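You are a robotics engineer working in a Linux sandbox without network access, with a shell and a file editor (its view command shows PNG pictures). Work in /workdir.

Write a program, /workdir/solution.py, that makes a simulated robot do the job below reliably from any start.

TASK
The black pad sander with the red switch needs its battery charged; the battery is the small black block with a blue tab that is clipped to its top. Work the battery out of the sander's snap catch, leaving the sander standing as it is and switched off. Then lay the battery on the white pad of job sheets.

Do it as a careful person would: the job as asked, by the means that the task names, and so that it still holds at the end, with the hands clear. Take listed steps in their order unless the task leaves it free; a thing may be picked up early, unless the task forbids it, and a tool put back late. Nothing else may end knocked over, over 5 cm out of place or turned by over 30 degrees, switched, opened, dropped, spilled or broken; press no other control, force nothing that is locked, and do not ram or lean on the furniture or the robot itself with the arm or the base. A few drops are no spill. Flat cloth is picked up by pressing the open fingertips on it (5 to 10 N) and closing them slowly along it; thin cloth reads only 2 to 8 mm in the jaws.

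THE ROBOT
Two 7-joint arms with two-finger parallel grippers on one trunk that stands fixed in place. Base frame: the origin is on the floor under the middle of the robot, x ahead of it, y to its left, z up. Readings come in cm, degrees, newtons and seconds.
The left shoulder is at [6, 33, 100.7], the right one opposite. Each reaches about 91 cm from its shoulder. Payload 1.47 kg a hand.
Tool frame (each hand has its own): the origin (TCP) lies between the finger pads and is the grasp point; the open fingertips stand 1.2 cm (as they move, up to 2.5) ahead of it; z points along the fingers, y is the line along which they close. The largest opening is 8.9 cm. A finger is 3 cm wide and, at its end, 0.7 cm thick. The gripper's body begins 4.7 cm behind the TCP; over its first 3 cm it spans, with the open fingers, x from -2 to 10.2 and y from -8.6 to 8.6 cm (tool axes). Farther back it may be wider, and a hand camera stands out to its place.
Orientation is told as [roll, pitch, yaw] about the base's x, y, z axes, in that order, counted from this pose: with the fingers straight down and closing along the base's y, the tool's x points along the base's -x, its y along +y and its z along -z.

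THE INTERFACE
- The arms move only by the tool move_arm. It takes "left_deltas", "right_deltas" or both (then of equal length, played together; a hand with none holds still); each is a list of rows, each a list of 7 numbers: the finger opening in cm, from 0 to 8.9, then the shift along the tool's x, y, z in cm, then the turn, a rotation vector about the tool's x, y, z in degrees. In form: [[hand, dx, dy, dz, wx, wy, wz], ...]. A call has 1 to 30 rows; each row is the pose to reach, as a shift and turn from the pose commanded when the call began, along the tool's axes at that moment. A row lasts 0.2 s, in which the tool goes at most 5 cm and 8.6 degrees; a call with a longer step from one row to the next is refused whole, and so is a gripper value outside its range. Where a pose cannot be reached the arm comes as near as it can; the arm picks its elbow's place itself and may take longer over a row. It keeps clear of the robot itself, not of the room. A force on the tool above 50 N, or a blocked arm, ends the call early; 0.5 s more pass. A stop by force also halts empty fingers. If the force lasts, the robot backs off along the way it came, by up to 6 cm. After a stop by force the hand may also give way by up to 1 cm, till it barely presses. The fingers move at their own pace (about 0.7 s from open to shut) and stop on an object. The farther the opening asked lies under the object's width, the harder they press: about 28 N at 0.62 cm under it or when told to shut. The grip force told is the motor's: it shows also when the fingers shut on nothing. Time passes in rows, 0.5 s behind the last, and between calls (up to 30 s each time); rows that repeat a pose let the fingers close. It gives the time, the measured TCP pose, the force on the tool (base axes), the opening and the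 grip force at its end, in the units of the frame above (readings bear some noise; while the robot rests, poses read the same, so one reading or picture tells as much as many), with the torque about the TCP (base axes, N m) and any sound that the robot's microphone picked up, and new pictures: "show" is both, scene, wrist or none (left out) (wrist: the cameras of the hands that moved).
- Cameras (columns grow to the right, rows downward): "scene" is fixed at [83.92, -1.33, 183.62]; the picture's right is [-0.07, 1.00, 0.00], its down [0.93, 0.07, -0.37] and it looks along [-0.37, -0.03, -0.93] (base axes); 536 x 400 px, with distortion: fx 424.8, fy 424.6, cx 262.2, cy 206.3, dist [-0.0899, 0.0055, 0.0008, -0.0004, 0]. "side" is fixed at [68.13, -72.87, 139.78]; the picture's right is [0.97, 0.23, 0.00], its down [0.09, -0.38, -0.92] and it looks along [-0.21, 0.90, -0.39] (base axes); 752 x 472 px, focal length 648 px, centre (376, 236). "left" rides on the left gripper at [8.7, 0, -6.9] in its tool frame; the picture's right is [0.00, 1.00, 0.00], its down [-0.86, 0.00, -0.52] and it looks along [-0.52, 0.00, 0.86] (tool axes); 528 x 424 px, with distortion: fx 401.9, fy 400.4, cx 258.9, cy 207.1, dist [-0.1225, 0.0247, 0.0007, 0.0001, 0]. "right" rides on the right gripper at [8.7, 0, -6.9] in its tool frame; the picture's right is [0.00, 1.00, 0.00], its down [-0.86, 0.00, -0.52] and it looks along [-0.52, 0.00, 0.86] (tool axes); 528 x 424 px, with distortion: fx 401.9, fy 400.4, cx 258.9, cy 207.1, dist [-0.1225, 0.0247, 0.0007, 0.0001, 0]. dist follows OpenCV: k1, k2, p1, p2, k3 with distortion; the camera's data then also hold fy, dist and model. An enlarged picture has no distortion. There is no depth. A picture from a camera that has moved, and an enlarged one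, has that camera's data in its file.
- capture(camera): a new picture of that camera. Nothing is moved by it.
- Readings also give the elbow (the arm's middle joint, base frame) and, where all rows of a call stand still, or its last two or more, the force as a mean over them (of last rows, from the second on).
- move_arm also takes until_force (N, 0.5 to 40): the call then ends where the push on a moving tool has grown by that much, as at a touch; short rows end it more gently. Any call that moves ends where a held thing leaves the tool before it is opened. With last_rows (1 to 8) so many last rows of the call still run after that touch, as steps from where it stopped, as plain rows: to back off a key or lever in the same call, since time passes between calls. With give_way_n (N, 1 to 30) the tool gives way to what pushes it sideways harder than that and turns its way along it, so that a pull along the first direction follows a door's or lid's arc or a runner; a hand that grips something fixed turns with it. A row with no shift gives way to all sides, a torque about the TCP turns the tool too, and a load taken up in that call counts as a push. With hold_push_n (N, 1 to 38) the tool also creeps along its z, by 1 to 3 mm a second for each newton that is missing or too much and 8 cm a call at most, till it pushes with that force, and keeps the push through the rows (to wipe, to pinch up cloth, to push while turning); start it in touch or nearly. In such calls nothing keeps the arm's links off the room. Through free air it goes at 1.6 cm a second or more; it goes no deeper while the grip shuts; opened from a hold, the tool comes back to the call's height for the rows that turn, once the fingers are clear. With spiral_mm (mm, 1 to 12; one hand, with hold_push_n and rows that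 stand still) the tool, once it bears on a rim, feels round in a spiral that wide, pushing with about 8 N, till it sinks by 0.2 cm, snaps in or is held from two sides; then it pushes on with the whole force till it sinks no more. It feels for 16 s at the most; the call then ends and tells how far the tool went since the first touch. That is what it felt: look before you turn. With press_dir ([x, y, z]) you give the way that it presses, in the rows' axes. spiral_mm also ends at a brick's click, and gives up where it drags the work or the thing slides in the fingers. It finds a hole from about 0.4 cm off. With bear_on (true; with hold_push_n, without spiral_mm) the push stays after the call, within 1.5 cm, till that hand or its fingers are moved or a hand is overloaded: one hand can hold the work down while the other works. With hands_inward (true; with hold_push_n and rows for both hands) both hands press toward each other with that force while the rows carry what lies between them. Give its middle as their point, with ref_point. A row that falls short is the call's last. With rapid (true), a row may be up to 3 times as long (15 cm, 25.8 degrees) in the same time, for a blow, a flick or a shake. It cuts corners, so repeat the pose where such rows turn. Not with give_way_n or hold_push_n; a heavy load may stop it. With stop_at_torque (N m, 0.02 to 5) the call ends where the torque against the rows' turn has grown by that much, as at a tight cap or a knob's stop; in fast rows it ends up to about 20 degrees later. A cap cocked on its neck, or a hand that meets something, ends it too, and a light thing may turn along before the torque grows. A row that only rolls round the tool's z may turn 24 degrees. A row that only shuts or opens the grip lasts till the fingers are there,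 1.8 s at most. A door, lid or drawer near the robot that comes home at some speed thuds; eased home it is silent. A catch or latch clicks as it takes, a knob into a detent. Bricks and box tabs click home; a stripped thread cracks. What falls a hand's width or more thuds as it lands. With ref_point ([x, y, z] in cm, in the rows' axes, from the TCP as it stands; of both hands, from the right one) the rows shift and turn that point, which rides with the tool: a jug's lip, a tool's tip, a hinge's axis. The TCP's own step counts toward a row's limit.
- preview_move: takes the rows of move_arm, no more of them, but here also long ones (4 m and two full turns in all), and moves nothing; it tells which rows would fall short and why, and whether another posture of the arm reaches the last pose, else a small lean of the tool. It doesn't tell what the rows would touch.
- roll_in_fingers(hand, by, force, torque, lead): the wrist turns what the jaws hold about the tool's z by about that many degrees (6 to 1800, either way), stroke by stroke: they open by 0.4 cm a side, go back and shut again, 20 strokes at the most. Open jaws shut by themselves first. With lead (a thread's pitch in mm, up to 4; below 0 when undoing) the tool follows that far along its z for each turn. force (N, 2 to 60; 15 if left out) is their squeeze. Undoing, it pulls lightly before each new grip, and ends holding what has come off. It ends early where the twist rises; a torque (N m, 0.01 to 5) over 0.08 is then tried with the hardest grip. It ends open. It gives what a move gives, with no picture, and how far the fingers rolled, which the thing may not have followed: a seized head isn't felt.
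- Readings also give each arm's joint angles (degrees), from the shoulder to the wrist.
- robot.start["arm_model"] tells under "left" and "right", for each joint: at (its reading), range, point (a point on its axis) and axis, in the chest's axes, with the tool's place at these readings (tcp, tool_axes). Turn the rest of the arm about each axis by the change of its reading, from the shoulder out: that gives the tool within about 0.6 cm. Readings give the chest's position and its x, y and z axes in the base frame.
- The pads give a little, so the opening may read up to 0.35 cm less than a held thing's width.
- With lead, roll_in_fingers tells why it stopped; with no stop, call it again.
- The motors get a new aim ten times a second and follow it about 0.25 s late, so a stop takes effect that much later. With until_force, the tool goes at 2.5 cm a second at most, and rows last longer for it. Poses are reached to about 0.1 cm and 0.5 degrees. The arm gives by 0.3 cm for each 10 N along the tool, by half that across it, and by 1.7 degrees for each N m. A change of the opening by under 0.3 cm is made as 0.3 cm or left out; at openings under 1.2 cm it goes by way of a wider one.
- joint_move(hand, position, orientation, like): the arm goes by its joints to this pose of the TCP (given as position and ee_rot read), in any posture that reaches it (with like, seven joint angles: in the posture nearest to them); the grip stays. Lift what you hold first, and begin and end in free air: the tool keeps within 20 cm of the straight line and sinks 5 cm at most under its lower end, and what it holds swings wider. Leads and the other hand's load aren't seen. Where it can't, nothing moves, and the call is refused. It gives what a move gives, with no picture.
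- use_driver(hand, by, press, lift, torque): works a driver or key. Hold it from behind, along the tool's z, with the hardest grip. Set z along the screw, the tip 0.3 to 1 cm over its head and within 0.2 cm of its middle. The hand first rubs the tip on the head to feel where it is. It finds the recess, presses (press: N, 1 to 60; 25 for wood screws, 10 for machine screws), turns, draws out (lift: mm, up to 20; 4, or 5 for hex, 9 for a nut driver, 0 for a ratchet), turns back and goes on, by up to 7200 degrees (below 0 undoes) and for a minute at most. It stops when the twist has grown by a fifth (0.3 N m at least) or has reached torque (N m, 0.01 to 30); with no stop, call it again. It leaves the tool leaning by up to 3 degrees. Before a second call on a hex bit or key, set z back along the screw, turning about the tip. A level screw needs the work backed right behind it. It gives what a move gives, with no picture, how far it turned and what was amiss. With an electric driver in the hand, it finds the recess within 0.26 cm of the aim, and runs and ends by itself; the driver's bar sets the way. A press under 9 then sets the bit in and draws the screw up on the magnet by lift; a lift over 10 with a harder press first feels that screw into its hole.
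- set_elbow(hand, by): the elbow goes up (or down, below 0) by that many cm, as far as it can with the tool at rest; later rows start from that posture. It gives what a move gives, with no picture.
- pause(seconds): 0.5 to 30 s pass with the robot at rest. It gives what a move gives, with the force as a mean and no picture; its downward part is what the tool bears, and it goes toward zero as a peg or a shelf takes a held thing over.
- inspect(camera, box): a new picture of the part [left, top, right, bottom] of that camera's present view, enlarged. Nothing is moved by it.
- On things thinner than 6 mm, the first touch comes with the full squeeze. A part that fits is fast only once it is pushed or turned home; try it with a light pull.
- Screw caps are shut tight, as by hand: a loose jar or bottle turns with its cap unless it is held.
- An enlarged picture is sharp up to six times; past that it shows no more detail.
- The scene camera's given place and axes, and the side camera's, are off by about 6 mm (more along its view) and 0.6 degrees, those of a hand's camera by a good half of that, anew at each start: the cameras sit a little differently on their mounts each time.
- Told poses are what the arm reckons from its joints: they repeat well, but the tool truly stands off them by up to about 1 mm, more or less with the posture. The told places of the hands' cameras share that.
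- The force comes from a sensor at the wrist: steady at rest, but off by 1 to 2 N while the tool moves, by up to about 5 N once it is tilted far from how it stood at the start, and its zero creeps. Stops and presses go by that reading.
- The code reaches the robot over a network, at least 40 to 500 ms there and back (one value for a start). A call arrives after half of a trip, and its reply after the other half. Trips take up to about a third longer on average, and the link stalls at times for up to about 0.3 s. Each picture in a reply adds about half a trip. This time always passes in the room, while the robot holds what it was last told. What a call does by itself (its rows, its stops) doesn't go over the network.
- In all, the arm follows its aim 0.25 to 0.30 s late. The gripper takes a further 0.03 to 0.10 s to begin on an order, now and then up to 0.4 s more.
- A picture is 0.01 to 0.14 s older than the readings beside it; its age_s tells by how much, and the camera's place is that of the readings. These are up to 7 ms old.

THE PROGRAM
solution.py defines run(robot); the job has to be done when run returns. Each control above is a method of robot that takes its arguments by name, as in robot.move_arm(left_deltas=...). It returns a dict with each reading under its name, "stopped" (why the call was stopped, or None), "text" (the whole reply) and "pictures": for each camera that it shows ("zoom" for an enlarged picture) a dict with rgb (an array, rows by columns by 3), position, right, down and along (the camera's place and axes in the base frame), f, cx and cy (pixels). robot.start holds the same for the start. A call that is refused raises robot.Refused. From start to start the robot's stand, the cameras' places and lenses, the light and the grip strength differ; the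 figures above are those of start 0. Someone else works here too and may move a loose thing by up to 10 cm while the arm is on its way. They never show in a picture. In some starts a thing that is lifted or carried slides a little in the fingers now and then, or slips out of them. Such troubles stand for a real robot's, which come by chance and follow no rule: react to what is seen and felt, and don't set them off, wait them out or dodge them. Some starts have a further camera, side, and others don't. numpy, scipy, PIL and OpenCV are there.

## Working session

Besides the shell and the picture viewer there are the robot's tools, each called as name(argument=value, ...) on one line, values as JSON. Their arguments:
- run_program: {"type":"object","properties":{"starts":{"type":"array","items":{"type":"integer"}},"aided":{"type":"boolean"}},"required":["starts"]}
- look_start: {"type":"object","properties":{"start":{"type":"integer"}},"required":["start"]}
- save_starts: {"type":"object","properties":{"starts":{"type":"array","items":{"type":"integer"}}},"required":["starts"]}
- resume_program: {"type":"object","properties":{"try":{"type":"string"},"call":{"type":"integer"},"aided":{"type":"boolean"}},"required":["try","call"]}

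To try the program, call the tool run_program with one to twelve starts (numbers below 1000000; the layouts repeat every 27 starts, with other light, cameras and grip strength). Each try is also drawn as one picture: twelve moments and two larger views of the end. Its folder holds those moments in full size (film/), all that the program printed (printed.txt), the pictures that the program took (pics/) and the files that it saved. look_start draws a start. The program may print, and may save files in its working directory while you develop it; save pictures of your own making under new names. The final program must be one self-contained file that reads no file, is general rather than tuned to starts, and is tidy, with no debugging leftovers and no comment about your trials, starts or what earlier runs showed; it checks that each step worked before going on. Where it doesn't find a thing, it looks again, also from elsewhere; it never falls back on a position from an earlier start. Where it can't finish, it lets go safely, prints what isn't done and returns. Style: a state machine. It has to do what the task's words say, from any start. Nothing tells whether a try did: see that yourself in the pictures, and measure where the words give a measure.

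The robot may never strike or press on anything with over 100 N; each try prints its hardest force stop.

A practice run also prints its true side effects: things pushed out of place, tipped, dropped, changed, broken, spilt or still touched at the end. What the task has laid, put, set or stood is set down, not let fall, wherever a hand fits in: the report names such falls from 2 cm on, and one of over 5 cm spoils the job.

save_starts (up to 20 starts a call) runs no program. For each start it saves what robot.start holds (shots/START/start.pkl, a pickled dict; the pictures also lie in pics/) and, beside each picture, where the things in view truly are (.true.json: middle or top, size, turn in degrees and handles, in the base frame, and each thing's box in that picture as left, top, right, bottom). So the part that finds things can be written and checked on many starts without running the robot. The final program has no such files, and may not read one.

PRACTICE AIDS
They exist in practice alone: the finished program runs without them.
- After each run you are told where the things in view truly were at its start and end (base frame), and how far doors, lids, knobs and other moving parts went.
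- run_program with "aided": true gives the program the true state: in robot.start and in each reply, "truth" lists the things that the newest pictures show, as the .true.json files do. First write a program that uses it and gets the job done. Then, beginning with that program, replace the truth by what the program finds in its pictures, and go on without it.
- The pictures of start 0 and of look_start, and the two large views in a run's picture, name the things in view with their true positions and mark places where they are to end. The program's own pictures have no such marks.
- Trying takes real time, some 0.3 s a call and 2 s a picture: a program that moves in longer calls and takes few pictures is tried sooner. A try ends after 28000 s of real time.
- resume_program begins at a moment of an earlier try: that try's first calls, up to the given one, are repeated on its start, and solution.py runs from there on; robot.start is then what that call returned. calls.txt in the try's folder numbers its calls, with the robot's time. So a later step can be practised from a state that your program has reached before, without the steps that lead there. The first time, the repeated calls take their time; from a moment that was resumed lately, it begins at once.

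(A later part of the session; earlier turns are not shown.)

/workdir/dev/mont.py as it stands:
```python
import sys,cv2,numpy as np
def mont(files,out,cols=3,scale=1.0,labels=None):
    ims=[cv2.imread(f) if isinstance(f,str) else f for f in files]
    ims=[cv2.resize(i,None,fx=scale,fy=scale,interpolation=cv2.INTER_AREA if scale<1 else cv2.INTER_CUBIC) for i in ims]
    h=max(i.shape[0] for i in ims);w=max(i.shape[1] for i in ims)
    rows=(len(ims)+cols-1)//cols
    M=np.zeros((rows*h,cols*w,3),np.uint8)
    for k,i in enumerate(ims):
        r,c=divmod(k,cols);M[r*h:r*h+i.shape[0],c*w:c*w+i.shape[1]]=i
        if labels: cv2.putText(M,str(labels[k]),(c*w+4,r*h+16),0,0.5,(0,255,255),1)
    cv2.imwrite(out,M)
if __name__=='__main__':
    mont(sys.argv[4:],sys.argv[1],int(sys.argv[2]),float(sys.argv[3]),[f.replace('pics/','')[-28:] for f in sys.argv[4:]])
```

View /workdir/dev/m1.png

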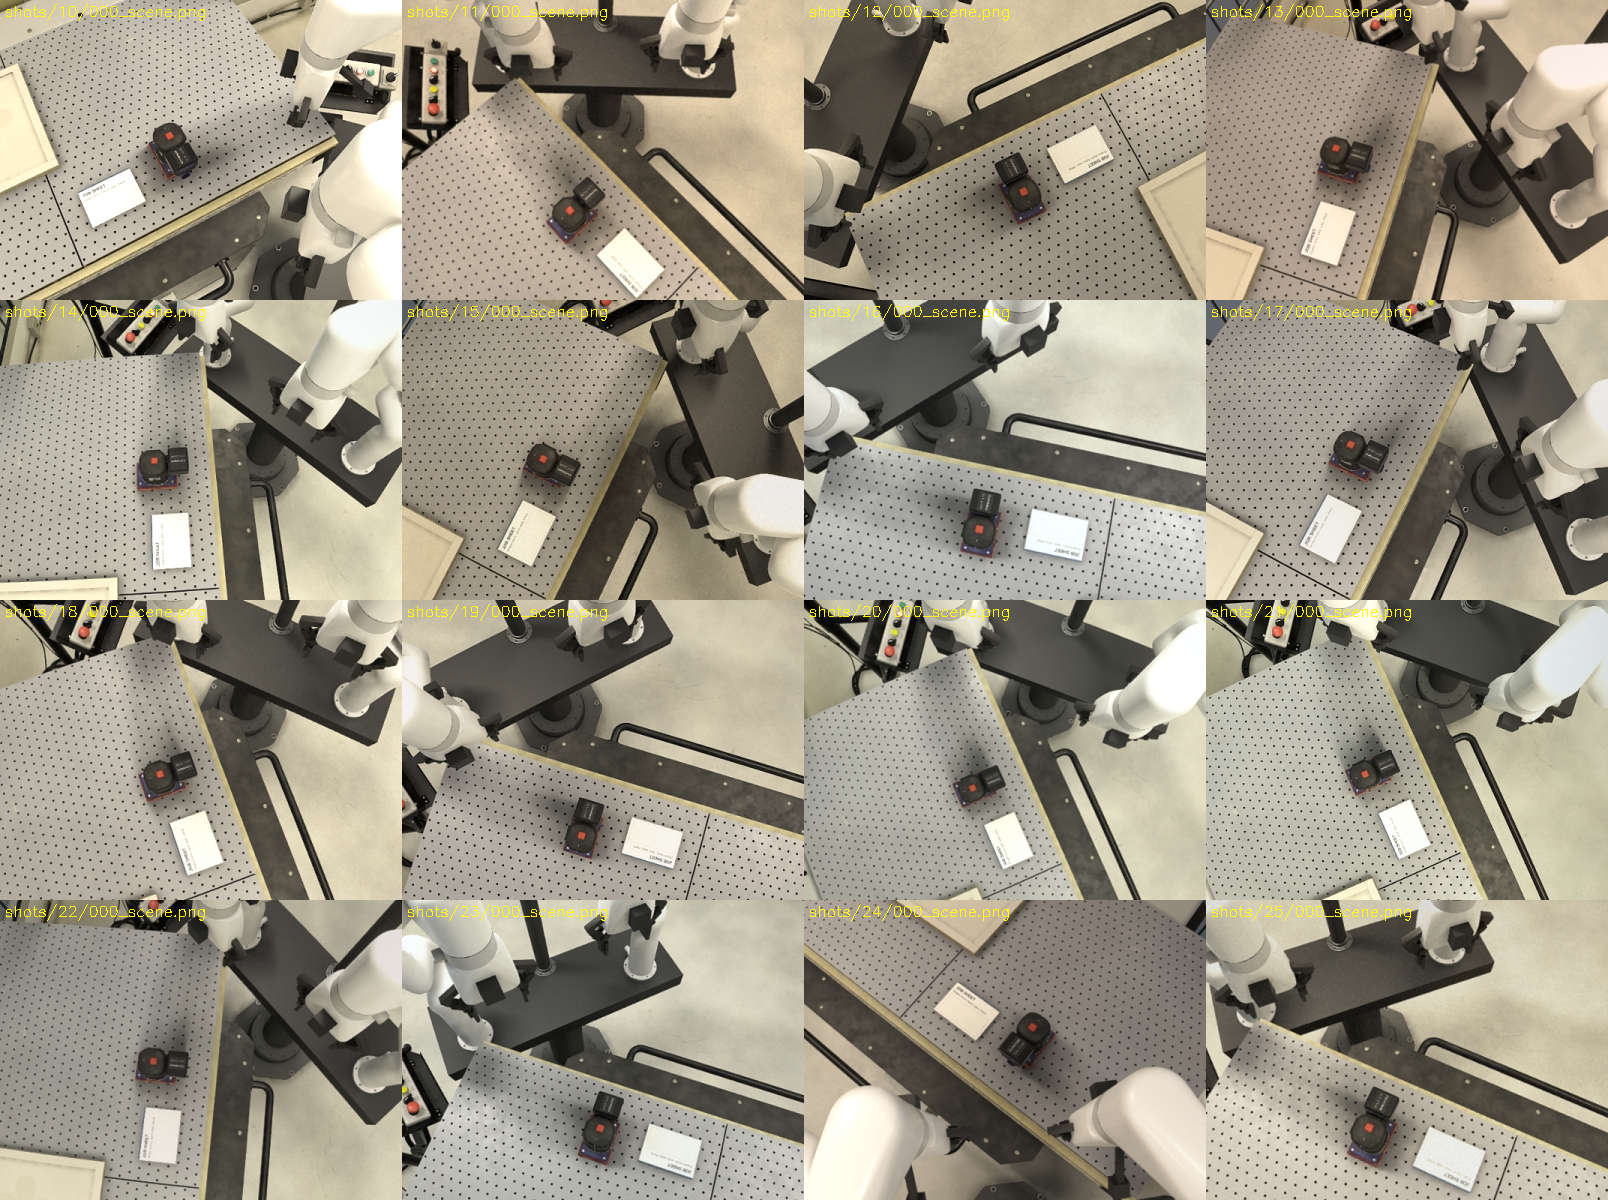

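```bash
cd /workdir; cat > dev/lib.py <<'E'
import numpy as np, cv2, pickle
from scipy.spatial.transform import Rotation as Rot
R0=np.diag([-1.,1.,-1.])
def rpy2R(r): return Rot.from_euler('xyz',r,degrees=True).as_matrix()@R0
def R2rpy(R): return Rot.from_matrix(R@R0.T).as_euler('xyz',degrees=True)
def unit(v): v=np.asarray(v,float); return v/np.linalg.norm(v)
def Rz(a): return Rot.from_euler('z',a,degrees=True).as_matrix()
CAM_P=np.array([8.7,0,-6.9]); CAM_R=np.array([[0,1,0],[-.856,0,-.517],[-.517,0,.856]]).T
def view_pose(target,az,el,dist):
    """camera looks along azimuth az, down by el"""
    a,e=np.radians([az,el])
    along=np.array([np.cos(a)*np.cos(e),np.sin(a)*np.cos(e),-np.sin(e)])
    right=np.array([-np.sin(a),np.cos(a),0.]); down=np.cross(along,right)
    R=np.column_stack([right,down,along])@CAM_R.T
    u,_,v=np.linalg.svd(R); R=u@v
    return np.asarray(target)-dist*along-R@CAM_P,R
def project(p,X):
    X=np.atleast_2d(X)-p['position']
    x=X@p['right']/(X@p['along']); y=X@p['down']/(X@p['along'])
    d=p.get('dist')
    if d is not None:
        r2=x*x+y*y; k=1+d[0]*r2+d[1]*r2*r2+d[4]*r2**3
        x,y=x*k+2*d[2]*x*y+d[3]*(r2+2*x*x), y*k+d[2]*(r2+2*y*y)+2*d[3]*x*y
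    return np.column_stack([p['f']*x+p['cx'],p.get('fy',p['f'])*y+p['cy']])
class Bot:
    def __init__(s,robot):
        s.r=robot; s.last=dict(robot.start); s.open={h:min(8.9,robot.start[h+'_gripper_width']+.02) for h in('left','right')}
    def upd(s,o):
        s.last.update(o); return o
    def pose(s,h): return np.array(s.last[h+'_position'],float),rpy2R(s.last[h+'_ee_rot'])
    def rows(s,h,p,R,op,step,turn):
        p0,Q=s.pose(h)
        d=Q.T@(np.asarray(p)-p0); w=Rot.from_matrix(Q.T@R).as_rotvec(degrees=True)
        n=int(max(1,np.ceil(np.linalg.norm(d)/step),np.ceil(np.linalg.norm(w)/turn)))
        return [[op,*(d*k/n),*(w*k/n)] for k in range(1,n+1)]
    def go(s,h,p,R=None,op=None,step=3.,turn=7.,hold=0,**kw):
        if R is None: R=s.pose(h)[1]
        if op is not None: s.open[h]=op
        while True:
            rows=s.rows(h,p,R,s.open[h],step,turn)
            rows+= [rows[-1]]*hold
            o=s.upd(s.r.move_arm(**{h+'_deltas':[list(map(float,r)) for r in rows[:30]]},**kw))
            if len(rows)<=30 or o['stopped']: break
        q,Q=s.pose(h)
        print(h,'go',np.round(p,2),np.round(R2rpy(R),1),'->',q,s.last[h+'_ee_rot'],'F',s.last[h+'_force'],'w',s.last[h+'_gripper_width'],'stop',o['stopped'],'J',s.last[h+'_joint angles'])
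        return o
    def zoom(s,cam,X,half):
        p=s.r.capture(camera=cam)['pictures'][cam]
        u,v=project(p,X)[0]; h=half*p['f']/np.linalg.norm(X-p['position'])
        H,W=p['rgb'].shape[:2]
        box=[int(max(0,u-h)),int(max(0,v-h)),int(min(W,u+h)),int(min(H,v+h))]
        return s.r.inspect(camera=cam,box=box)
E
cat > dev/e1.py <<'E'
def run(robot):
    b=Bot(robot)
    T={t['name']:t for t in robot.start['truth']}
    print(robot.start['truth'])
    B=np.array(T['sander battery']['centre']); S=np.array(T['pad sander']['centre'])
    o=b.zoom('side',B,7); print(o['text']); print({k:(v.shape if hasattr(v,'shape') else v) for k,v in o['pictures']['zoom'].items()}); print(o.keys())
    b.zoom('scene',B,10)
    b.go('right',[35,-35,125])
    for az,el,d in [(-45,85,26),(-45,55,26),(-45,25,26),(-45,5,26),(-80,25,26),(-110,30,26)]:
        p,R=view_pose(B,az,el,d)
        o=b.go('left',p,R); print(o['text'])
        b.zoom('left',B,7)
    b.go('left',[40,25,125],R0)
    for az,el,d in [(45,50,26),(45,20,26),(10,20,26),(80,30,26)]:
        p,R=view_pose(B,az,el,d)
        o=b.go('right',p,R)
        b.zoom('right',B,7)
E
cat dev/lib.py dev/e1.py > solution.py
```

```text
(no output)
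```

run_program(starts=[0], aided=true)

```text
start 0: the program ran to its end; ended at 35 s after 36 calls; force stops 0; side effects: none; picture: runs/003_start0/film.png
truly, at the start (base frame, cm): pad sander middle [66.0, -9.5, 98.1], turned -45.0 degrees; sander battery middle [62.7, -6.1, 103.4], turned -45.0 degrees; pad of job sheets middle [77.8, 4.3, 92.4], turned -135.0 degrees; sander switch middle [66.8, -10.2, 104.6], slid to 0.0 (shut 0.0, open 1.0)
truly, at the end (base frame, cm): pad sander middle [66.0, -9.5, 98.1], turned -45.0 degrees; sander battery middle [62.7, -6.1, 103.4], turned -45.0 degrees; pad of job sheets middle [77.8, 4.3, 92.4], turned -135.0 degrees; sander switch middle [66.8, -10.2, 104.6], slid to 0.0 (shut 0.0, open 1.0)
truly, parts that move: sander switch slides from 0 (shut) to 10 (open) mm: 0 at the start, 0 to 0 on the way, 0 at the end; emergency stop slides from 0 (shut) to 6 (open) mm: 0 at the start, 0 to 0 on the way, 0 at the end; zone selector turns from 0 (shut) to 90 (open) degrees: 0 at the start, 0 to 0 on the way, 0 at the end
 at the shoulder); short by 1.2 cm and 5.0 degrees)
right_position: [34.98, -35.0, 125.0]
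right_ee_rot: [0.0, 0.0, 0.0]
right_force: [0.0, 0.3, 0.4]
right_ft_torque: [-0.06, 0.0, 0.0]
right_gripper_width: 8.88
right_grasp_force: 0.0
right_joint angles: [65.6, -36.6, -34.4, 90.5, -22.6, 119.0, -154.5]
right_elbow: [2.91, -47.02, 126.8]
left joints allow a turn about the tool's z of: [0.0, -360.0]
chest position: [-0.01, 0.01, 100.71]
chest axes: [[1.0, -0.0001, 0.0], [0.0001, 1.0, 0.0], [0.0, 0.0, 1.0]]
left go [ 66.66   4.77 114.56] [  -0.   -28.9 -110. ] -> [ 56.67   5.4  111.23] [1.9, -43.0, -65.8] F [0.2, -1.5, 1.0] w 8.88 stop None J [-36.3, 96.2, 131.1, 107.7, -88.7, 88.3, -175.4]
time_s: 16.8
left_position: [56.67, 5.4, 111.23]
left_ee_rot: [1.9, -43.0, -65.8]
left_force: [0.2, -1.5, 1.0]
left_ft_torque: [0.22, 0.06, 0.05]
left_gripper_width: 8.88
left_grasp_force: 0.1
left_joint angles: [-36.3, 96.2, 131.1, 107.7, -88.7, 88.3, -175.4]
left_elbow: [32.09, 47.31, 101.01]
left hand out of reach, approached as far as the arm can: row 1 (row 1: joint 7 at its end (1 is at the shoulder); short by 1.4 cm and 6.0 degrees)
right_position: [35.0, -34.99, 124.98]
right_ee_rot: [0.0, 0.0, 0.0]
right_force: [0.1, 0.0, 0.1]
right_ft_torque: [-0.03, 0.01, 0.0]
right_gripper_width: 8.88
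right_grasp_force: 0.2
right_joint angles: [65.6, -36.6, -34.4, 90.5, -22.6, 119.0, -154.5]
right_elbow: [2.91, -47.02, 126.8]
left joints allow a turn about the tool's z of: [0.0, -350.0]
chest position: [0.0, 0.0, 100.71]
chest axes: [[1.0, 0.0, -0.0001], [0.0, 1.0, 0.0001], [0.0001, -0.0001, 1.0]]
left go [ 40  25 125] [0. 0. 0.] -> [ 39.95  24.99 125.12] [0.1, -0.4, 0.2] F [-0.4, 0.0, -0.1] w 8.88 stop None J [-49.3, 53.6, 139.9, 77.4, -49.9, 136.8, -116.4]
right go [ 57.71 -11.09 117.84] [-0.  -8.9 45. ] -> [ 57.69 -11.17 117.85] [0.2, -9.0, 44.7] F [0.2, 0.3, 0.0] w 8.88 stop None J [154.9, -47.9, -77.4, 61.3, -55.4, 108.7, -175.0]
right go [ 53.28 -15.52 112.38] [ -0.  -38.9  45. ] -> [ 53.38 -15.4  112.39] [-0.2, -38.8, 45.2] F [0.3, 0.2, 0.1] w 8.88 stop None J [111.6, -72.8, -55.8, 120.1, -68.0, 71.4, -162.4]
right go [ 49.57  -8.41 112.38] [  0.  -38.9  10. ] -> [ 49.59  -8.5  112.35] [0.2, -38.9, 9.7] F [0.6, 0.2, -0.2] w 8.88 stop None J [114.1, -48.1, -53.2, 122.1, -71.7, 73.5, -113.6]
right go [ 60.69 -17.49 114.56] [ -0.  -28.9  80. ] -> [ 57.19 -14.74 113.77] [-1.4, -31.6, 58.9] F [-0.3, 0.2, 0.0] w 8.88 stop None J [148.1, -95.0, -35.1, 99.5, -91.6, 113.7, -175.3]
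```

```bash
cd /workdir; ls runs/003_start0 runs/003_start0/pics; head -c 3500 runs/003_start0/printed.txt; grep ' go ' runs/003_start0/printed.txt; cat runs/003_start0/calls.txt
```

```text
runs/003_start0:
calls.txt
film
film.png
pics
printed.txt
solution.py

runs/003_start0/pics:
000_left.json
000_left.png
000_right.json
000_right.png
000_scene.json
000_scene.png
000_side.json
000_side.png
001_side.json
001_side.png
002_zoom.json
002_zoom.png
003_scene.json
003_scene.png
004_zoom.json
004_zoom.png
007_left.json
007_left.png
008_zoom.json
008_zoom.png
011_left.json
011_left.png
012_zoom.json
012_zoom.png
014_left.json
014_left.png
015_zoom.json
015_zoom.png
018_left.json
018_left.png
019_zoom.json
019_zoom.png
021_left.json
021_left.png
022_zoom.json
022_zoom.png
024_left.json
024_left.png
025_zoom.json
025_zoom.png
029_right.json
029_right.png
030_zoom.json
030_zoom.png
033_right.json
033_right.png
034_zoom.json
034_zoom.png
036_right.json
036_right.png
037_zoom.json
037_zoom.png
040_right.json
040_right.png
041_zoom.json
041_zoom.png
[{'name': 'pad sander', 'centre': [66.0, -9.5, 98.1], 'size': [14.4, 8.0, 12.3], 'yaw': -45.0, 'tilt': 0, 'foot_top_z': [92.0, 104.3]}, {'name': 'sander battery', 'centre': [62.7, -6.1, 103.4], 'size': [5.0, 6.2, 3.4], 'yaw': -45.0, 'tilt': 0, 'foot_top_z': [101.7, 105.1]}, {'name': 'pad of job sheets', 'centre': [77.8, 4.3, 92.4], 'size': [14.0, 10.0, 0.8], 'yaw': -135.0, 'tilt': 0, 'foot_top_z': [92.0, 92.8]}, {'name': 'sander switch', 'centre': [66.8, -10.2, 104.6], 'handles': [[66.8, -10.2, 105.0]], 'moves': 'slides', 'axis': [0.71, -0.71, 0.0], 'now': 0.0, 'shut_open': [0.0, 1.0]}]
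3.93 times; it has an f, cx and cy of its own
{'position': (3,), 'right': (3,), 'down': (3,), 'along': (3,), 'f': 2550.4, 'cx': 35.8, 'cy': -31.5, 'age_s': 0.04, 'rgb': (472, 752, 3)}
dict_keys(['stopped', 'text', '3.93 times; it has an f, cx and cy of its own', 'truth', 'pictures'])
right go [ 35 -35 125] [0. 0. 0.] -> [ 34.95 -35.01 125.03] [0.2, 0.1, 0.0] F [0.1, 0.4, 0.0] w 8.88 stop None J [65.7, -36.6, -34.4, 90.4, -22.5, 119.1, -154.6]
left go [ 64.47  -7.87 119.27] [  0.   26.1 -45. ] -> [ 47.41   5.56 120.09] [2.7, 10.0, -17.1] F [-0.3, 0.1, 0.3] w 8.88 stop None J [44.5, 38.1, -42.9, 23.0, 28.6, 133.5, -172.4]
time_s: 5.1
left_position: [47.41, 5.56, 120.09]
left_ee_rot: [2.7, 10.0, -17.1]
left_force: [-0.3, 0.1, 0.3]
left_ft_torque: [-0.02, -0.05, -0.01]
left_gripper_width: 8.88
left_grasp_force: 0.1
left_joint angles: [44.5, 38.1, -42.9, 23.0, 28.6, 133.5, -172.4]
left_elbow: [23.59, 20.82, 121.39]
left hand out of reach, approached as far as the arm can: row 5 (row 5: the arm is stretched; short by 1.0 cm and 1.0 degrees)
right_position: [35.02, -35.02, 124.99]
right_ee_rot: [0.0, 0.0, 0.0]
right_force: [0.0, -0.1, 0.1]
right_ft_torque: [0.0, 0.0, 0.0]
right_gripper_width: 8.88
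right_grasp_force: 0.1
right_joint angles: [65.7, -36.6, -34.4, 90.5, -22.6, 119.0, -154.6]
right_elbow: [2.91, -47.02, 126.8]
left joints allow a turn about the tool's z of: [0.0, -350.0]
chest position: [-0.01, 0.01, 100.71]
chest axes: [[1.0, 0.0, 0.0001], [0.0, 1.0, 0.0], [-0.0001, 0.0, 1.0]]
left go [ 58.62  -2.02 118.4 ] [ -0.   -3.9 -45. ] -> [ 48.07   5.17 119.97] [2.1, 8.8, -19.0] F [-0.3, -0.2, -0.2] w 8.88 stop None J [42.9, 39.1, -41.0, 21.0, 28.5, 132.7, -173.4]
time_s: 7.2
left_position: [48.07, 5.17, 119.97]
left_ee_rot: [2.1, 8.8, -19.0]
left_force: [-0.3, -0.2, -0.2]
left_ft_torque: [0.02, -0.05, -0.01]
left_gripper_width: 8.88
left_grasp_force: 0.0
left_joint angles: [42.9, 39.1, -41.0, 21.0, 28.5, 132.7, -173.4]
left_elbow: [24.07, 20.8, 120.9]
left hand out of reach, approached as far as the arm can: row 1 (row 1: the arm is stretched; short by 1.9 cm and 4.0 degrees)
right_position: [35.01, -35.01, 125.0]
right_ee_rot: [0.0, 0.0, 0.0]
right_force: [-0.1, -0.1, -0.1]
right_ft_torque: [-0.01, -0.01, 0.0]
right_gripper_width: 8.88
right_grasp_force: 0.1
right_joint angles: [65.7, -36.6, -34.4, 90.5, -22.6, 119.0, -154.6]
right_elbow: [2.91, -47.02, 126.8]
left joints allow a turn about the tool's z of: [10.0, -350.0]
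chest position: [-0.01, 0.01, 100.71]
chest axes: [[1.0, 0.0, 0.0], [0.0, 1.0, 0.0], [0.0, 0.0, 1.0]]
left go [ 53.86   2.74 113.51] [  0.  -33.9 -45. ] -> [ 53.87   2.78 113.54] [0.1, -33.9, -45.2] F [0.4, -0.4, 1.1] w 8.88 stop None J [-65.6, 29.0, 110.2, 108.8, -31.7, 49.2, -172.3]
time_s: 10.8
left_position: [53.87, 2.78, 113.54]
left_ee_rot: [0.1, -33.9, -45.2]
left_force: [0.4, -0.4, 1.1]
left_ft_torque: [0.12, 0.11, 0.0]
left_gripright go [ 35 -35 125] [0. 0. 0.] -> [ 34.95 -35.01 125.03] [0.2, 0.1, 0.0] F [0.1, 0.4, 0.0] w 8.88 stop None J [65.7, -36.6, -34.4, 90.4, -22.5, 119.1, -154.6]
left go [ 64.47  -7.87 119.27] [  0.   26.1 -45. ] -> [ 47.41   5.56 120.09] [2.7, 10.0, -17.1] F [-0.3, 0.1, 0.3] w 8.88 stop None J [44.5, 38.1, -42.9, 23.0, 28.6, 133.5, -172.4]
left go [ 58.62  -2.02 118.4 ] [ -0.   -3.9 -45. ] -> [ 48.07   5.17 119.97] [2.1, 8.8, -19.0] F [-0.3, -0.2, -0.2] w 8.88 stop None J [42.9, 39.1, -41.0, 21.0, 28.5, 132.7, -173.4]
left go [ 53.86   2.74 113.51] [  0.  -33.9 -45. ] -> [ 53.87   2.78 113.54] [0.1, -33.9, -45.2] F [0.4, -0.4, 1.1] w 8.88 stop None J [-65.6, 29.0, 110.2, 108.8, -31.7, 49.2, -172.3]
left go [ 51.95   4.65 108.62] [  0.  -53.9 -45. ] -> [ 51.95   4.65 108.64] [0.2, -54.1, -45.1] F [0.8, -0.6, 1.6] w 8.88 stop None J [-82.0, 36.3, 112.8, 134.2, -61.1, 14.0, -152.1]
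left go [ 60.53   6.21 113.51] [  0.  -33.9 -80. ] -> [ 56.61   5.49 111.17] [1.9, -42.9, -65.3] F [0.6, -0.9, 1.3] w 8.88 stop None J [-42.3, 89.0, 124.8, 108.3, -81.9, 79.8, -175.4]
left go [ 66.66   4.77 114.56] [  -0.   -28.9 -110. ] -> [ 56.67   5.4  111.23] [1.9, -43.0, -65.8] F [0.2, -1.5, 1.0] w 8.88 stop None J [-36.3, 96.2, 131.1, 107.7, -88.7, 88.3, -175.4]
left go [ 40  25 125] [0. 0. 0.] -> [ 39.95  24.99 125.12] [0.1, -0.4, 0.2] F [-0.4, 0.0, -0.1] w 8.88 stop None J [-49.3, 53.6, 139.9, 77.4, -49.9, 136.8, -116.4]
right go [ 57.71 -11.09 117.84] [-0.  -8.9 45. ] -> [ 57.69 -11.17 117.85] [0.2, -9.0, 44.7] F [0.2, 0.3, 0.0] w 8.88 stop None J [154.9, -47.9, -77.4, 61.3, -55.4, 108.7, -175.0]
right go [ 53.28 -15.52 112.38] [ -0.  -38.9  45. ] -> [ 53.38 -15.4  112.39] [-0.2, -38.8, 45.2] F [0.3, 0.2, 0.1] w 8.88 stop None J [111.6, -72.8, -55.8, 120.1, -68.0, 71.4, -162.4]
right go [ 49.57  -8.41 112.38] [  0.  -38.9  10. ] -> [ 49.59  -8.5  112.35] [0.2, -38.9, 9.7] F [0.6, 0.2, -0.2] w 8.88 stop None J [114.1, -48.1, -53.2, 122.1, -71.7, 73.5, -113.6]
right go [ 60.69 -17.49 114.56] [ -0.  -28.9  80. ] -> [ 57.19 -14.74 113.77] [-1.4, -31.6, 58.9] F [-0.3, 0.2, 0.0] w 8.88 stop None J [148.1, -95.0, -35.1, 99.5, -91.6, 113.7, -175.3]
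1 0.1 s capture
2 0.5 s inspect
3 0.8 s capture
4 1.2 s inspect
5 3.0 s move_arm
6 5.1 s move_arm
7 5.4 s capture
8 5.7 s inspect
9 7.2 s move_arm
10 7.4 s capture
11 7.8 s inspect
12 10.8 s move_arm
13 11.1 s capture
14 11.4 s inspect
15 12.8 s move_arm
16 13.0 s capture
17 13.4 s inspect
18 15.2 s move_arm
19 15.5 s capture
20 15.8 s inspect
21 16.8 s move_arm
22 17.1 s capture
23 17.4 s inspect
24 20.5 s move_arm
25 24.4 s move_arm
26 24.6 s capture
27 24.9 s inspect
28 27.6 s move_arm
29 27.8 s capture
30 28.1 s inspect
31 30.2 s move_arm
32 30.4 s capture
33 30.8 s inspect
34 34.1 s move_arm
35 34.3 s capture
36 34.6 s inspect
```

View /workdir/runs/003_start0/film.png

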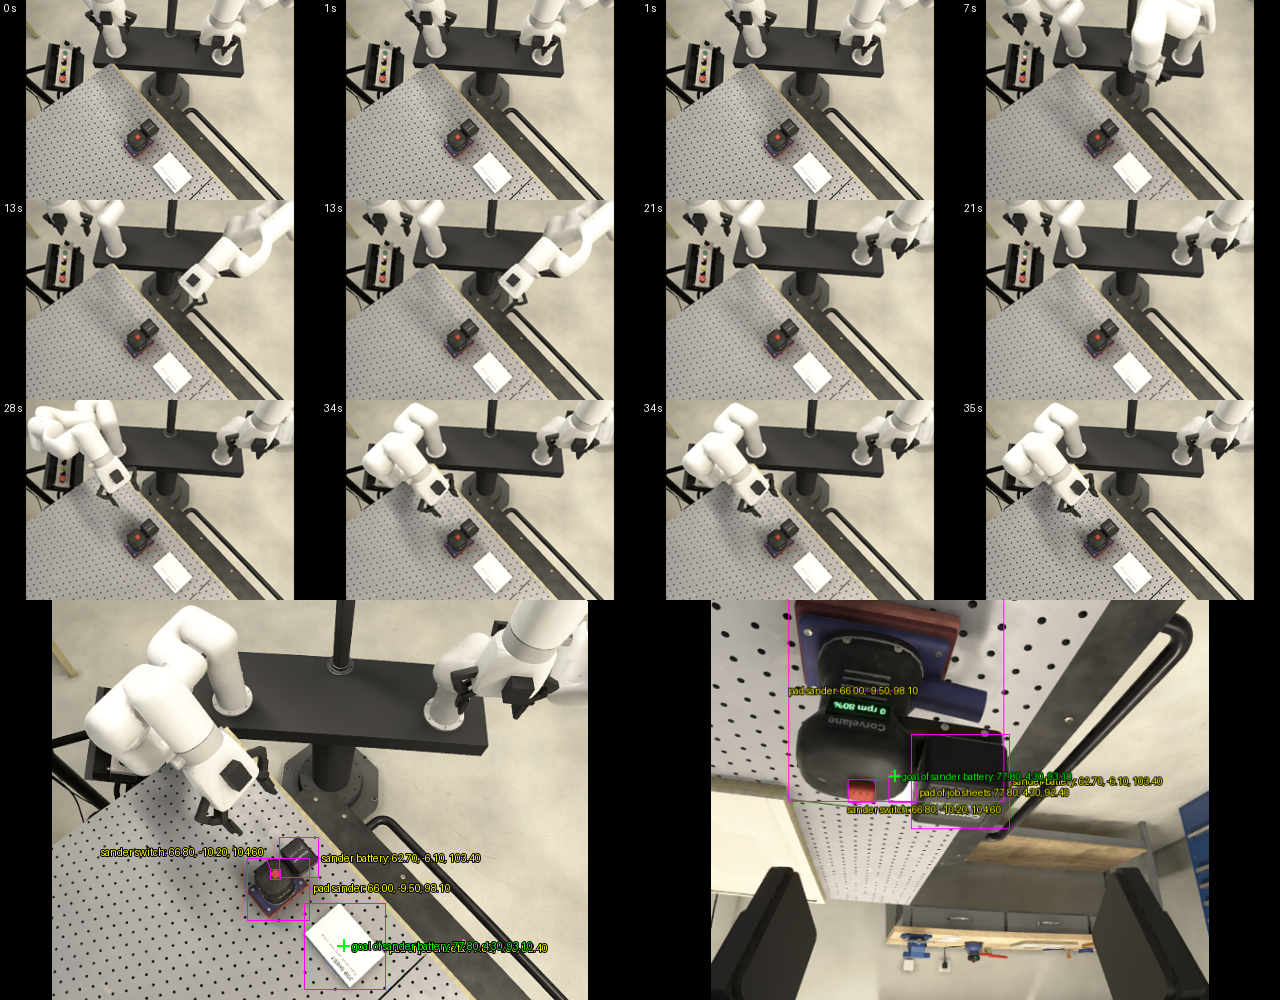

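```bash
cd /workdir/runs/003_start0/pics; python3 - <<'E'
import sys; sys.path.insert(0,'/workdir/dev')
from mont import mont
import cv2,numpy as np
fs=['002','015','019','025','030','034','037','041','008']
ims=[]
for f in fs:
    i=cv2.imread(f+'_zoom.png'); print(i.shape)
    if f!='002': i=cv2.rotate(i,cv2.ROTATE_180)
    i=(255*(i/255.)**0.65).astype(np.uint8)
    ims.append(i)
ims[0]=ims[0][:,100:640]
mont(ims,'/workdir/dev/m1.png',3,1,fs)
E
```

```text
(472, 752, 3)
(425, 528, 3)
(425, 528, 3)
(425, 528, 3)
(425, 528, 3)
(425, 528, 3)
(425, 528, 3)
(425, 528, 3)
(425, 528, 3)
```

View /workdir/dev/m1.png

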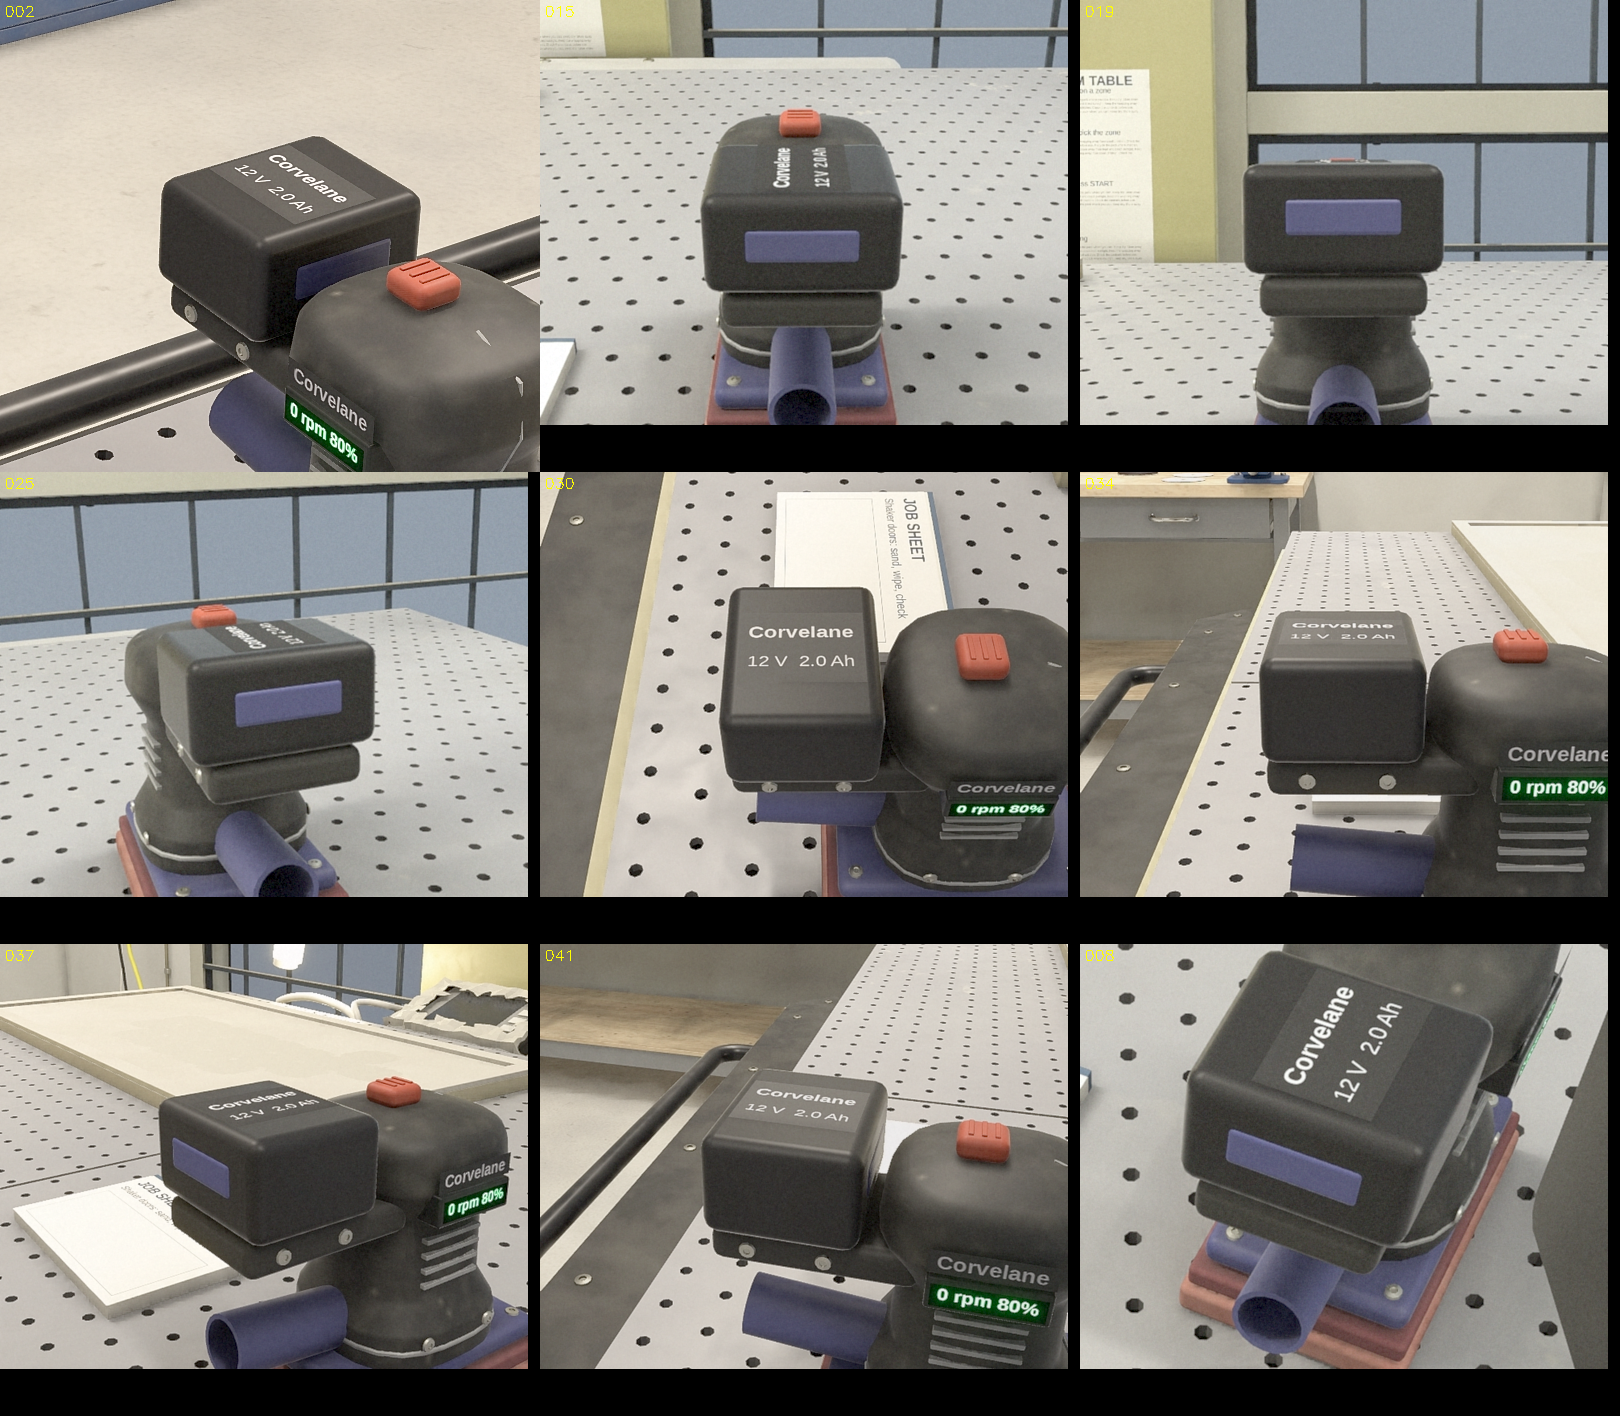

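```bash
cd /workdir; cat > dev/kin.py <<'E'
class Arm:
    def __init__(s,start,h):
        m=start['arm_model'][h]
        s.at=np.array(m['at']); s.rng=np.array(m['range']); s.pt=np.array(m['point']); s.ax=np.array([unit(a) for a in m['axis']])
        s.tcp=np.array(m['tcp']); u,_,v=np.linalg.svd(np.array(m['tool_axes']).T); s.R=u@v
        s.c=np.array(start['chest position']); s.C=np.array(start['chest axes']).T
    def fk(s,q):
        R=s.C.copy(); t=s.c.copy(); P=[];A=[]
        Ms=Rot.from_rotvec(s.ax*np.radians(np.asarray(q)-s.at)[:,None]).as_matrix()
        for i in range(7):
            P.append(R@s.pt[i]+t); A.append(R@s.ax[i])
            t=t+R@(s.pt[i]-Ms[i]@s.pt[i]); R=R@Ms[i]
        return R@s.tcp+t,R@s.R,np.array(P),np.array(A)
    def ik(s,p,R,q0,it=80,margin=2):
        q=np.array(q0,float); lo,hi=s.rng[:,0]+margin,s.rng[:,1]-margin
        for _ in range(it):
            x,Q,P,A=s.fk(q)
            e=np.r_[p-x,20*Rot.from_matrix(R@Q.T).as_rotvec()]
            if np.linalg.norm(e)<0.02: return q,0.
            J=np.vstack([np.cross(A,x-P).T,20*A.T])
            W=np.ones(7)
            for _2 in range(2):
                Jw=J*W
                dq=np.degrees(W*(Jw.T@np.linalg.solve(Jw@Jw.T+2*np.eye(6),e)))
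                bad=((q>=hi)&(dq>0))|((q<=lo)&(dq<0))
                if not bad.any(): break
                W[bad]=0
            q=np.clip(q+dq*min(1,15/max(1e-9,np.abs(dq).max())),lo,hi)
        return q,np.linalg.norm(e)
def toolR(az,tilt,flip=False):
    """fingers lean by tilt from straight down toward azimuth az; camera on the upper/back side"""
    R=rpy2R([0,-tilt,az])
    return R@Rz(180) if flip else R
E
cat > dev/e2.py <<'E'
def run(robot):
    b=Bot(robot)
    T={t['name']:t for t in robot.start['truth']}
    B=np.array(T['sander battery']['centre']); yaw=T['sander battery']['yaw']
    ex=Rz(yaw)@[1,0,0]; ez=np.array([0,0,1.])
    R=toolR(yaw,40); G=B-0.5*ex+0.4*ez
    b.go('left',G-12*R[:,2],R)
    b.go('left',G,R,step=1.5,show='both')
    o=b.go('left',G,R,op=0,hold=4); print(o['text'])
    b.zoom('side',B,12)
    def probe(d,n,st):
        for k in list(range(1,n+1))+[-n]:
            dd=R.T@d*(st if k>0 else k*st)
            rows=[[0,*(dd*j/4),0,0,0] for j in (1,2,3,4,4,4)]
            o=b.upd(robot.move_arm(left_deltas=[list(map(float,r)) for r in rows]))
            F=np.array(o['left_force']); S=Rz(yaw).T
            print(k,np.round(S@(o['left_position']-G),2),'F',np.round(S@F,1),'T',np.round(S@o['left_ft_torque'],2),o['left_gripper_width'],o['left_grasp_force'],o['stopped'],[l for l in o['text'].split('\n') if ':' not in l or 'sound' in l])
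            if k==n:
                o=b.zoom('side',B,12); print(o['truth'][:2])
    probe(ez,6,0.25)
    probe(-ex,6,0.25)
    b.go('left',G,R,op=8.9,hold=4)
    b.go('left',G-12*R[:,2],R)
E
cat dev/lib.py dev/kin.py dev/e2.py > solution.py
```

```text
(no output)
```

run_program(starts=[0], aided=true)

```text
start 0: the program ran to its end; ended at 41 s after 25 calls; force stops 0; side effects: none; picture: runs/004_start0/film.png
truly, at the start (base frame, cm): pad sander middle [66.0, -9.5, 98.1], turned -45.0 degrees; sander battery middle [62.7, -6.1, 103.4], turned -45.0 degrees; pad of job sheets middle [77.8, 4.3, 92.4], turned -135.0 degrees; sander switch middle [66.8, -10.2, 104.6], slid to 0.0 (shut 0.0, open 1.0)
truly, at the end (base frame, cm): pad sander middle [66.0, -9.5, 98.1], turned -45.0 degrees; sander battery middle [62.6, -6.1, 103.4], turned -45.0 degrees; pad of job sheets middle [77.8, 4.3, 92.4], turned -135.0 degrees; sander switch middle [66.7, -10.2, 104.6], slid to 0.0 (shut 0.0, open 1.0)
truly, parts that move: sander switch slides from 0 (shut) to 10 (open) mm: 0 at the start, 0 to 0 on the way, 0 at the end
.6]
right_position: [33.22, -20.75, 124.63]
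right_ee_rot: [0.0, 0.0, 0.0]
right_force: [-0.2, 0.1, 0.2]
right_mean force: [-0.07, 0.04, 0.27]
right_ft_torque: [-0.02, -0.03, 0.0]
right_gripper_width: 8.88
right_grasp_force: 0.0
right_joint angles: [69.5, -28.2, -26.3, 91.6, -13.1, 113.5, -139.3]
right_elbow: [4.8, -42.9, 128.7]
left joints allow a turn about the tool's z of: [20.0, -360.0]
chest position: [-0.01, 0.01, 100.71]
chest axes: [[1.0, 0.0, 0.0], [0.0, 1.0, 0.0], [0.0, 0.0, 1.0]]
1 [0.07 0.04 0.05] F [ 1.3 -0.3 -4.3] T [ 0.02  0.32 -0.04] 6.19 27.7 None []
2 [0.05 0.04 0.26] F [ 0.8  0.1 -8. ] T [0.01 0.6  0.  ] 6.19 27.5 None []
3 [ 0.03 -0.02  0.49] F [ 0.9 -0.5 -7.8] T [ 0.03  0.59 -0.01] 6.19 27.6 None []
4 [ 0.11 -0.01  0.74] F [ 0.6 -0.6 -7.4] T [0.07 0.62 0.04] 6.19 27.5 None []
5 [ 0.08 -0.06  0.98] F [ 1.  -0.4 -8.2] T [0.06 0.63 0.04] 6.19 27.5 None []
6 [0.05 0.03 1.18] F [ 0.6 -0.6 -8.6] T [0.07 0.57 0.05] 6.19 28.1 None []
[{'name': 'pad sander', 'centre': [65.8, -9.2, 98.9], 'size': [14.4, 8.0, 12.3], 'yaw': -45.0, 'tilt': 6, 'foot_top_z': [92.0, 105.7]}, {'name': 'sander battery', 'centre': [62.8, -6.2, 104.6], 'size': [5.0, 6.2, 3.4], 'yaw': -45.0, 'tilt': 6, 'foot_top_z': [102.7, 106.6]}]
-6 [ 0.05 -0.06  0.18] F [-2.  -0.8  0.8] T [ 0.06 -0.08  0.04] 6.19 28.2 None []
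1 [-0.12 -0.05  0.04] F [ 3.5 -0.1  0. ] T [-0.01 -0.07 -0.03] 6.19 27.8 None []
2 [-0.39 -0.01  0.03] F [3.  0.1 1.4] T [-0.03  0.14 -0.04] 6.19 27.6 None []
3 [-0.65 -0.01  0.02] F [4.  0.2 2. ] T [0.02 0.26 0.  ] 6.19 27.7 None []
4 [-0.88 -0.04  0.05] F [ 4.4 -0.1  1.7] T [0.04 0.26 0.03] 6.19 27.6 None []
5 [-1.13  0.01  0.03] F [ 4.  -0.1  1.2] T [0.06 0.21 0.03] 6.19 27.6 None []
6 [-1.4  -0.02  0.02] F [3.7 0.4 2. ] T [0.03 0.27 0.04] 6.19 27.7 None []
[{'name': 'pad sander', 'centre': [65.1, -8.5, 98.1], 'size': [14.4, 8.0, 12.3], 'yaw': -45.0, 'tilt': 0, 'foot_top_z': [92.0, 104.3]}, {'name': 'sander battery', 'centre': [61.7, -5.1, 103.4], 'size': [5.0, 6.2, 3.4], 'yaw': -45.0, 'tilt': 0, 'foot_top_z': [101.7, 105.1]}]
-6 [-0.06 -0.04  0.06] F [0.4 0.1 1.5] T [-0.01  0.24  0.01] 6.19 27.5 None []
left go [ 62.35  -5.75 103.8 ] [  0. -40. -45.] -> [ 62.4   -5.84 103.74] [0.0, -40.0, -44.8] F [0.7, -0.8, 1.7] w 8.85 stop None J [154.2, -39.2, -106.8, 98.4, -52.7, 34.2, -159.9]
left go [ 56.89  -0.29 112.99] [  0. -40. -45.] -> [ 56.92  -0.21 112.97] [0.1, -40.2, -45.3] F [0.2, -0.5, 1.1] w 8.85 stop None J [126.5, -33.1, -79.7, 106.9, -41.7, 41.8, -166.6]
```

```bash
cd /workdir; ls runs/004_start0/pics | grep png; cat > dev/load.py <<'E'
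import json,cv2,numpy as np
def load(f):
    f=f.replace('.png','')
    p=json.load(open(f+'.json'))
    for k in('position','right','down','along','dist'):
        if k in p: p[k]=np.array(p[k],float)
    p['rgb']=cv2.imread(f+'.png')[:,:,::-1].copy()
    return p
E
cd runs/004_start0/pics; python3 /workdir/dev/mont.py /workdir/dev/m1.png 2 1 $(ls *zoom.png | head -3) $(ls *left.png | sed -n 2p)
```

```text
000_left.png
000_right.png
000_scene.png
000_side.png
002_left.png
002_scene.png
004_side.png
005_zoom.png
014_side.png
015_zoom.png
025_side.png
026_zoom.png
```

View /workdir/dev/m1.png

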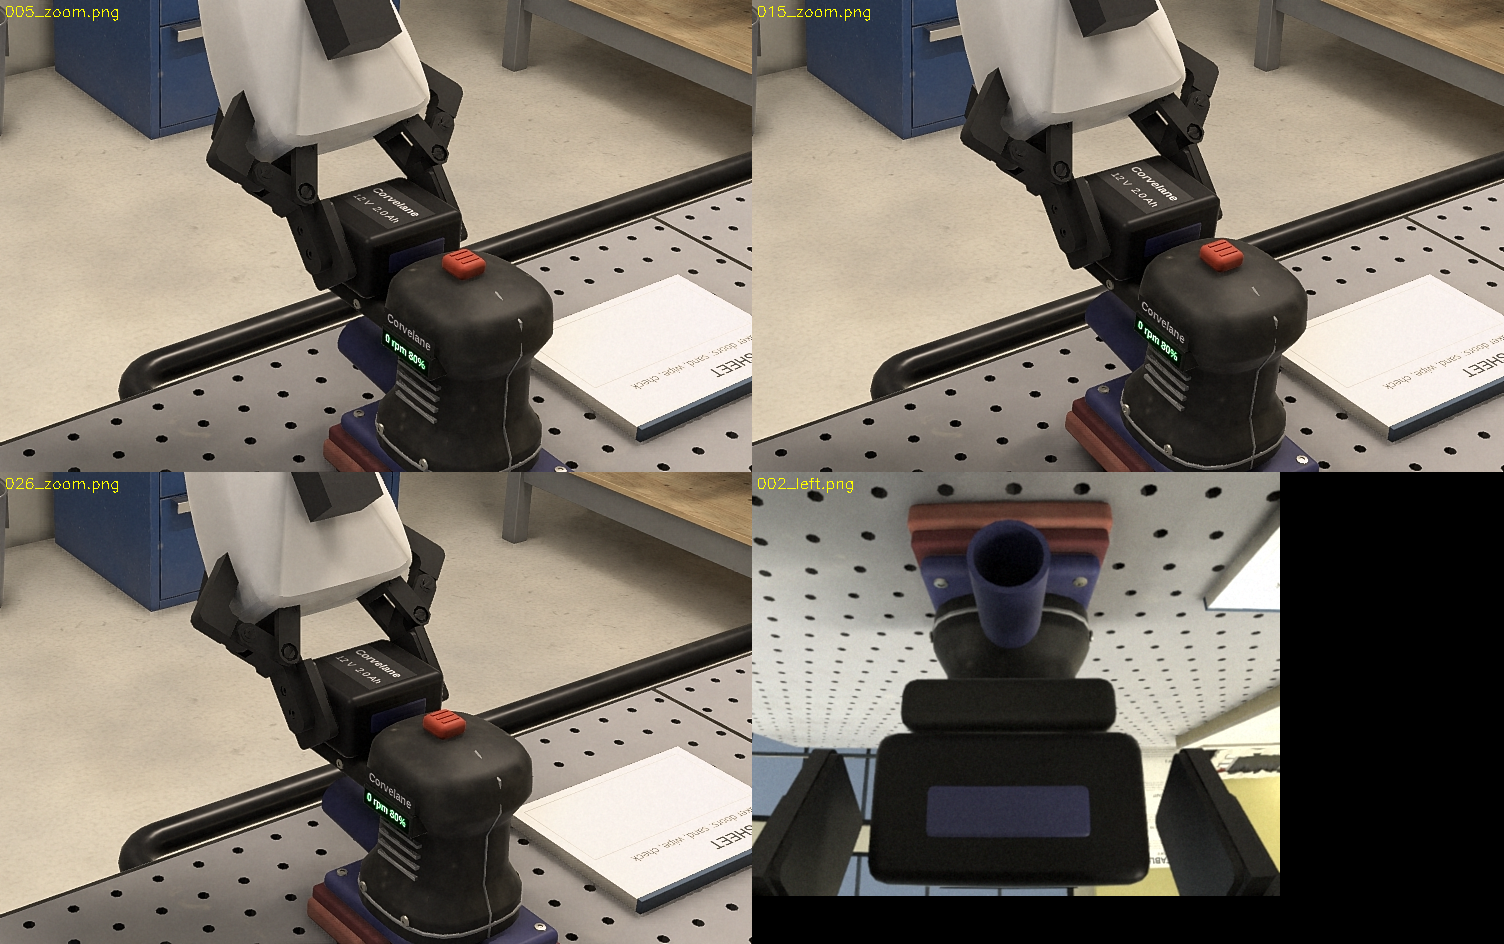

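```bash
cd /workdir; cat > dev/ortho.py <<'E'
import sys; sys.path.insert(0,'/workdir/dev')
from lib import *; from load import load; from mont import mont
def ortho(p,O,eu,ev,ur,vr,s=36,gam=.6):
    us=np.arange(ur[0],ur[1],1/s); vs=np.arange(vr[1],vr[0],-1/s)
    U,V=np.meshgrid(us,vs); X=O+U[...,None]*eu+V[...,None]*ev
    uv=project(p,X.reshape(-1,3)).reshape(*U.shape,2).astype(np.float32)
    im=cv2.remap(p['rgb'][:,:,::-1].copy(),uv[...,0],uv[...,1],cv2.INTER_LINEAR)
    im=(255*(im/255.)**gam).astype(np.uint8); g=im.copy()
    for u in range(int(np.ceil(ur[0])),int(ur[1])+1):
        x=int((u-ur[0])*s); cv2.line(g,(x,0),(x,g.shape[0]),(0,255,255),1); cv2.putText(im,str(u),(x+1,g.shape[0]-3),0,.4,(0,0,255),1)
    for v in range(int(np.ceil(vr[0])),int(vr[1])+1):
        y=int((vr[1]-v)*s); cv2.line(g,(0,y),(g.shape[1],y),(0,255,255),1); cv2.putText(im,str(v),(1,y-1),0,.4,(0,0,255),1)
    return cv2.addWeighted(im,.75,g,.25,0)
if __name__=='__main__':
    O=np.array([66.03,-9.47,92]); ex=Rz(-45)@[1,0,0]; ey=Rz(-45)@[0,1,0]; ez=np.array([0,0,1.])
    d='runs/003_start0/pics/'
    a=ortho(load(d+'033_right'),O,ex,ez,(-9,9),(-1,15))
    b=ortho(load(d+'033_right'),O-4*ey,ex,ez,(-9,9),(-1,15))
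    c=ortho(load(d+'018_left'),O+1.5*ex,-ey,ez,(-9,9),(-1,15))
    e=ortho(load(d+'029_right'),O+11*ez,ex,ey,(-9,9),(-8,8))
    mont([a,b,c,e],'dev/m1.png',2,1)
E
python3 dev/ortho.py
```

```text
(no output)
```

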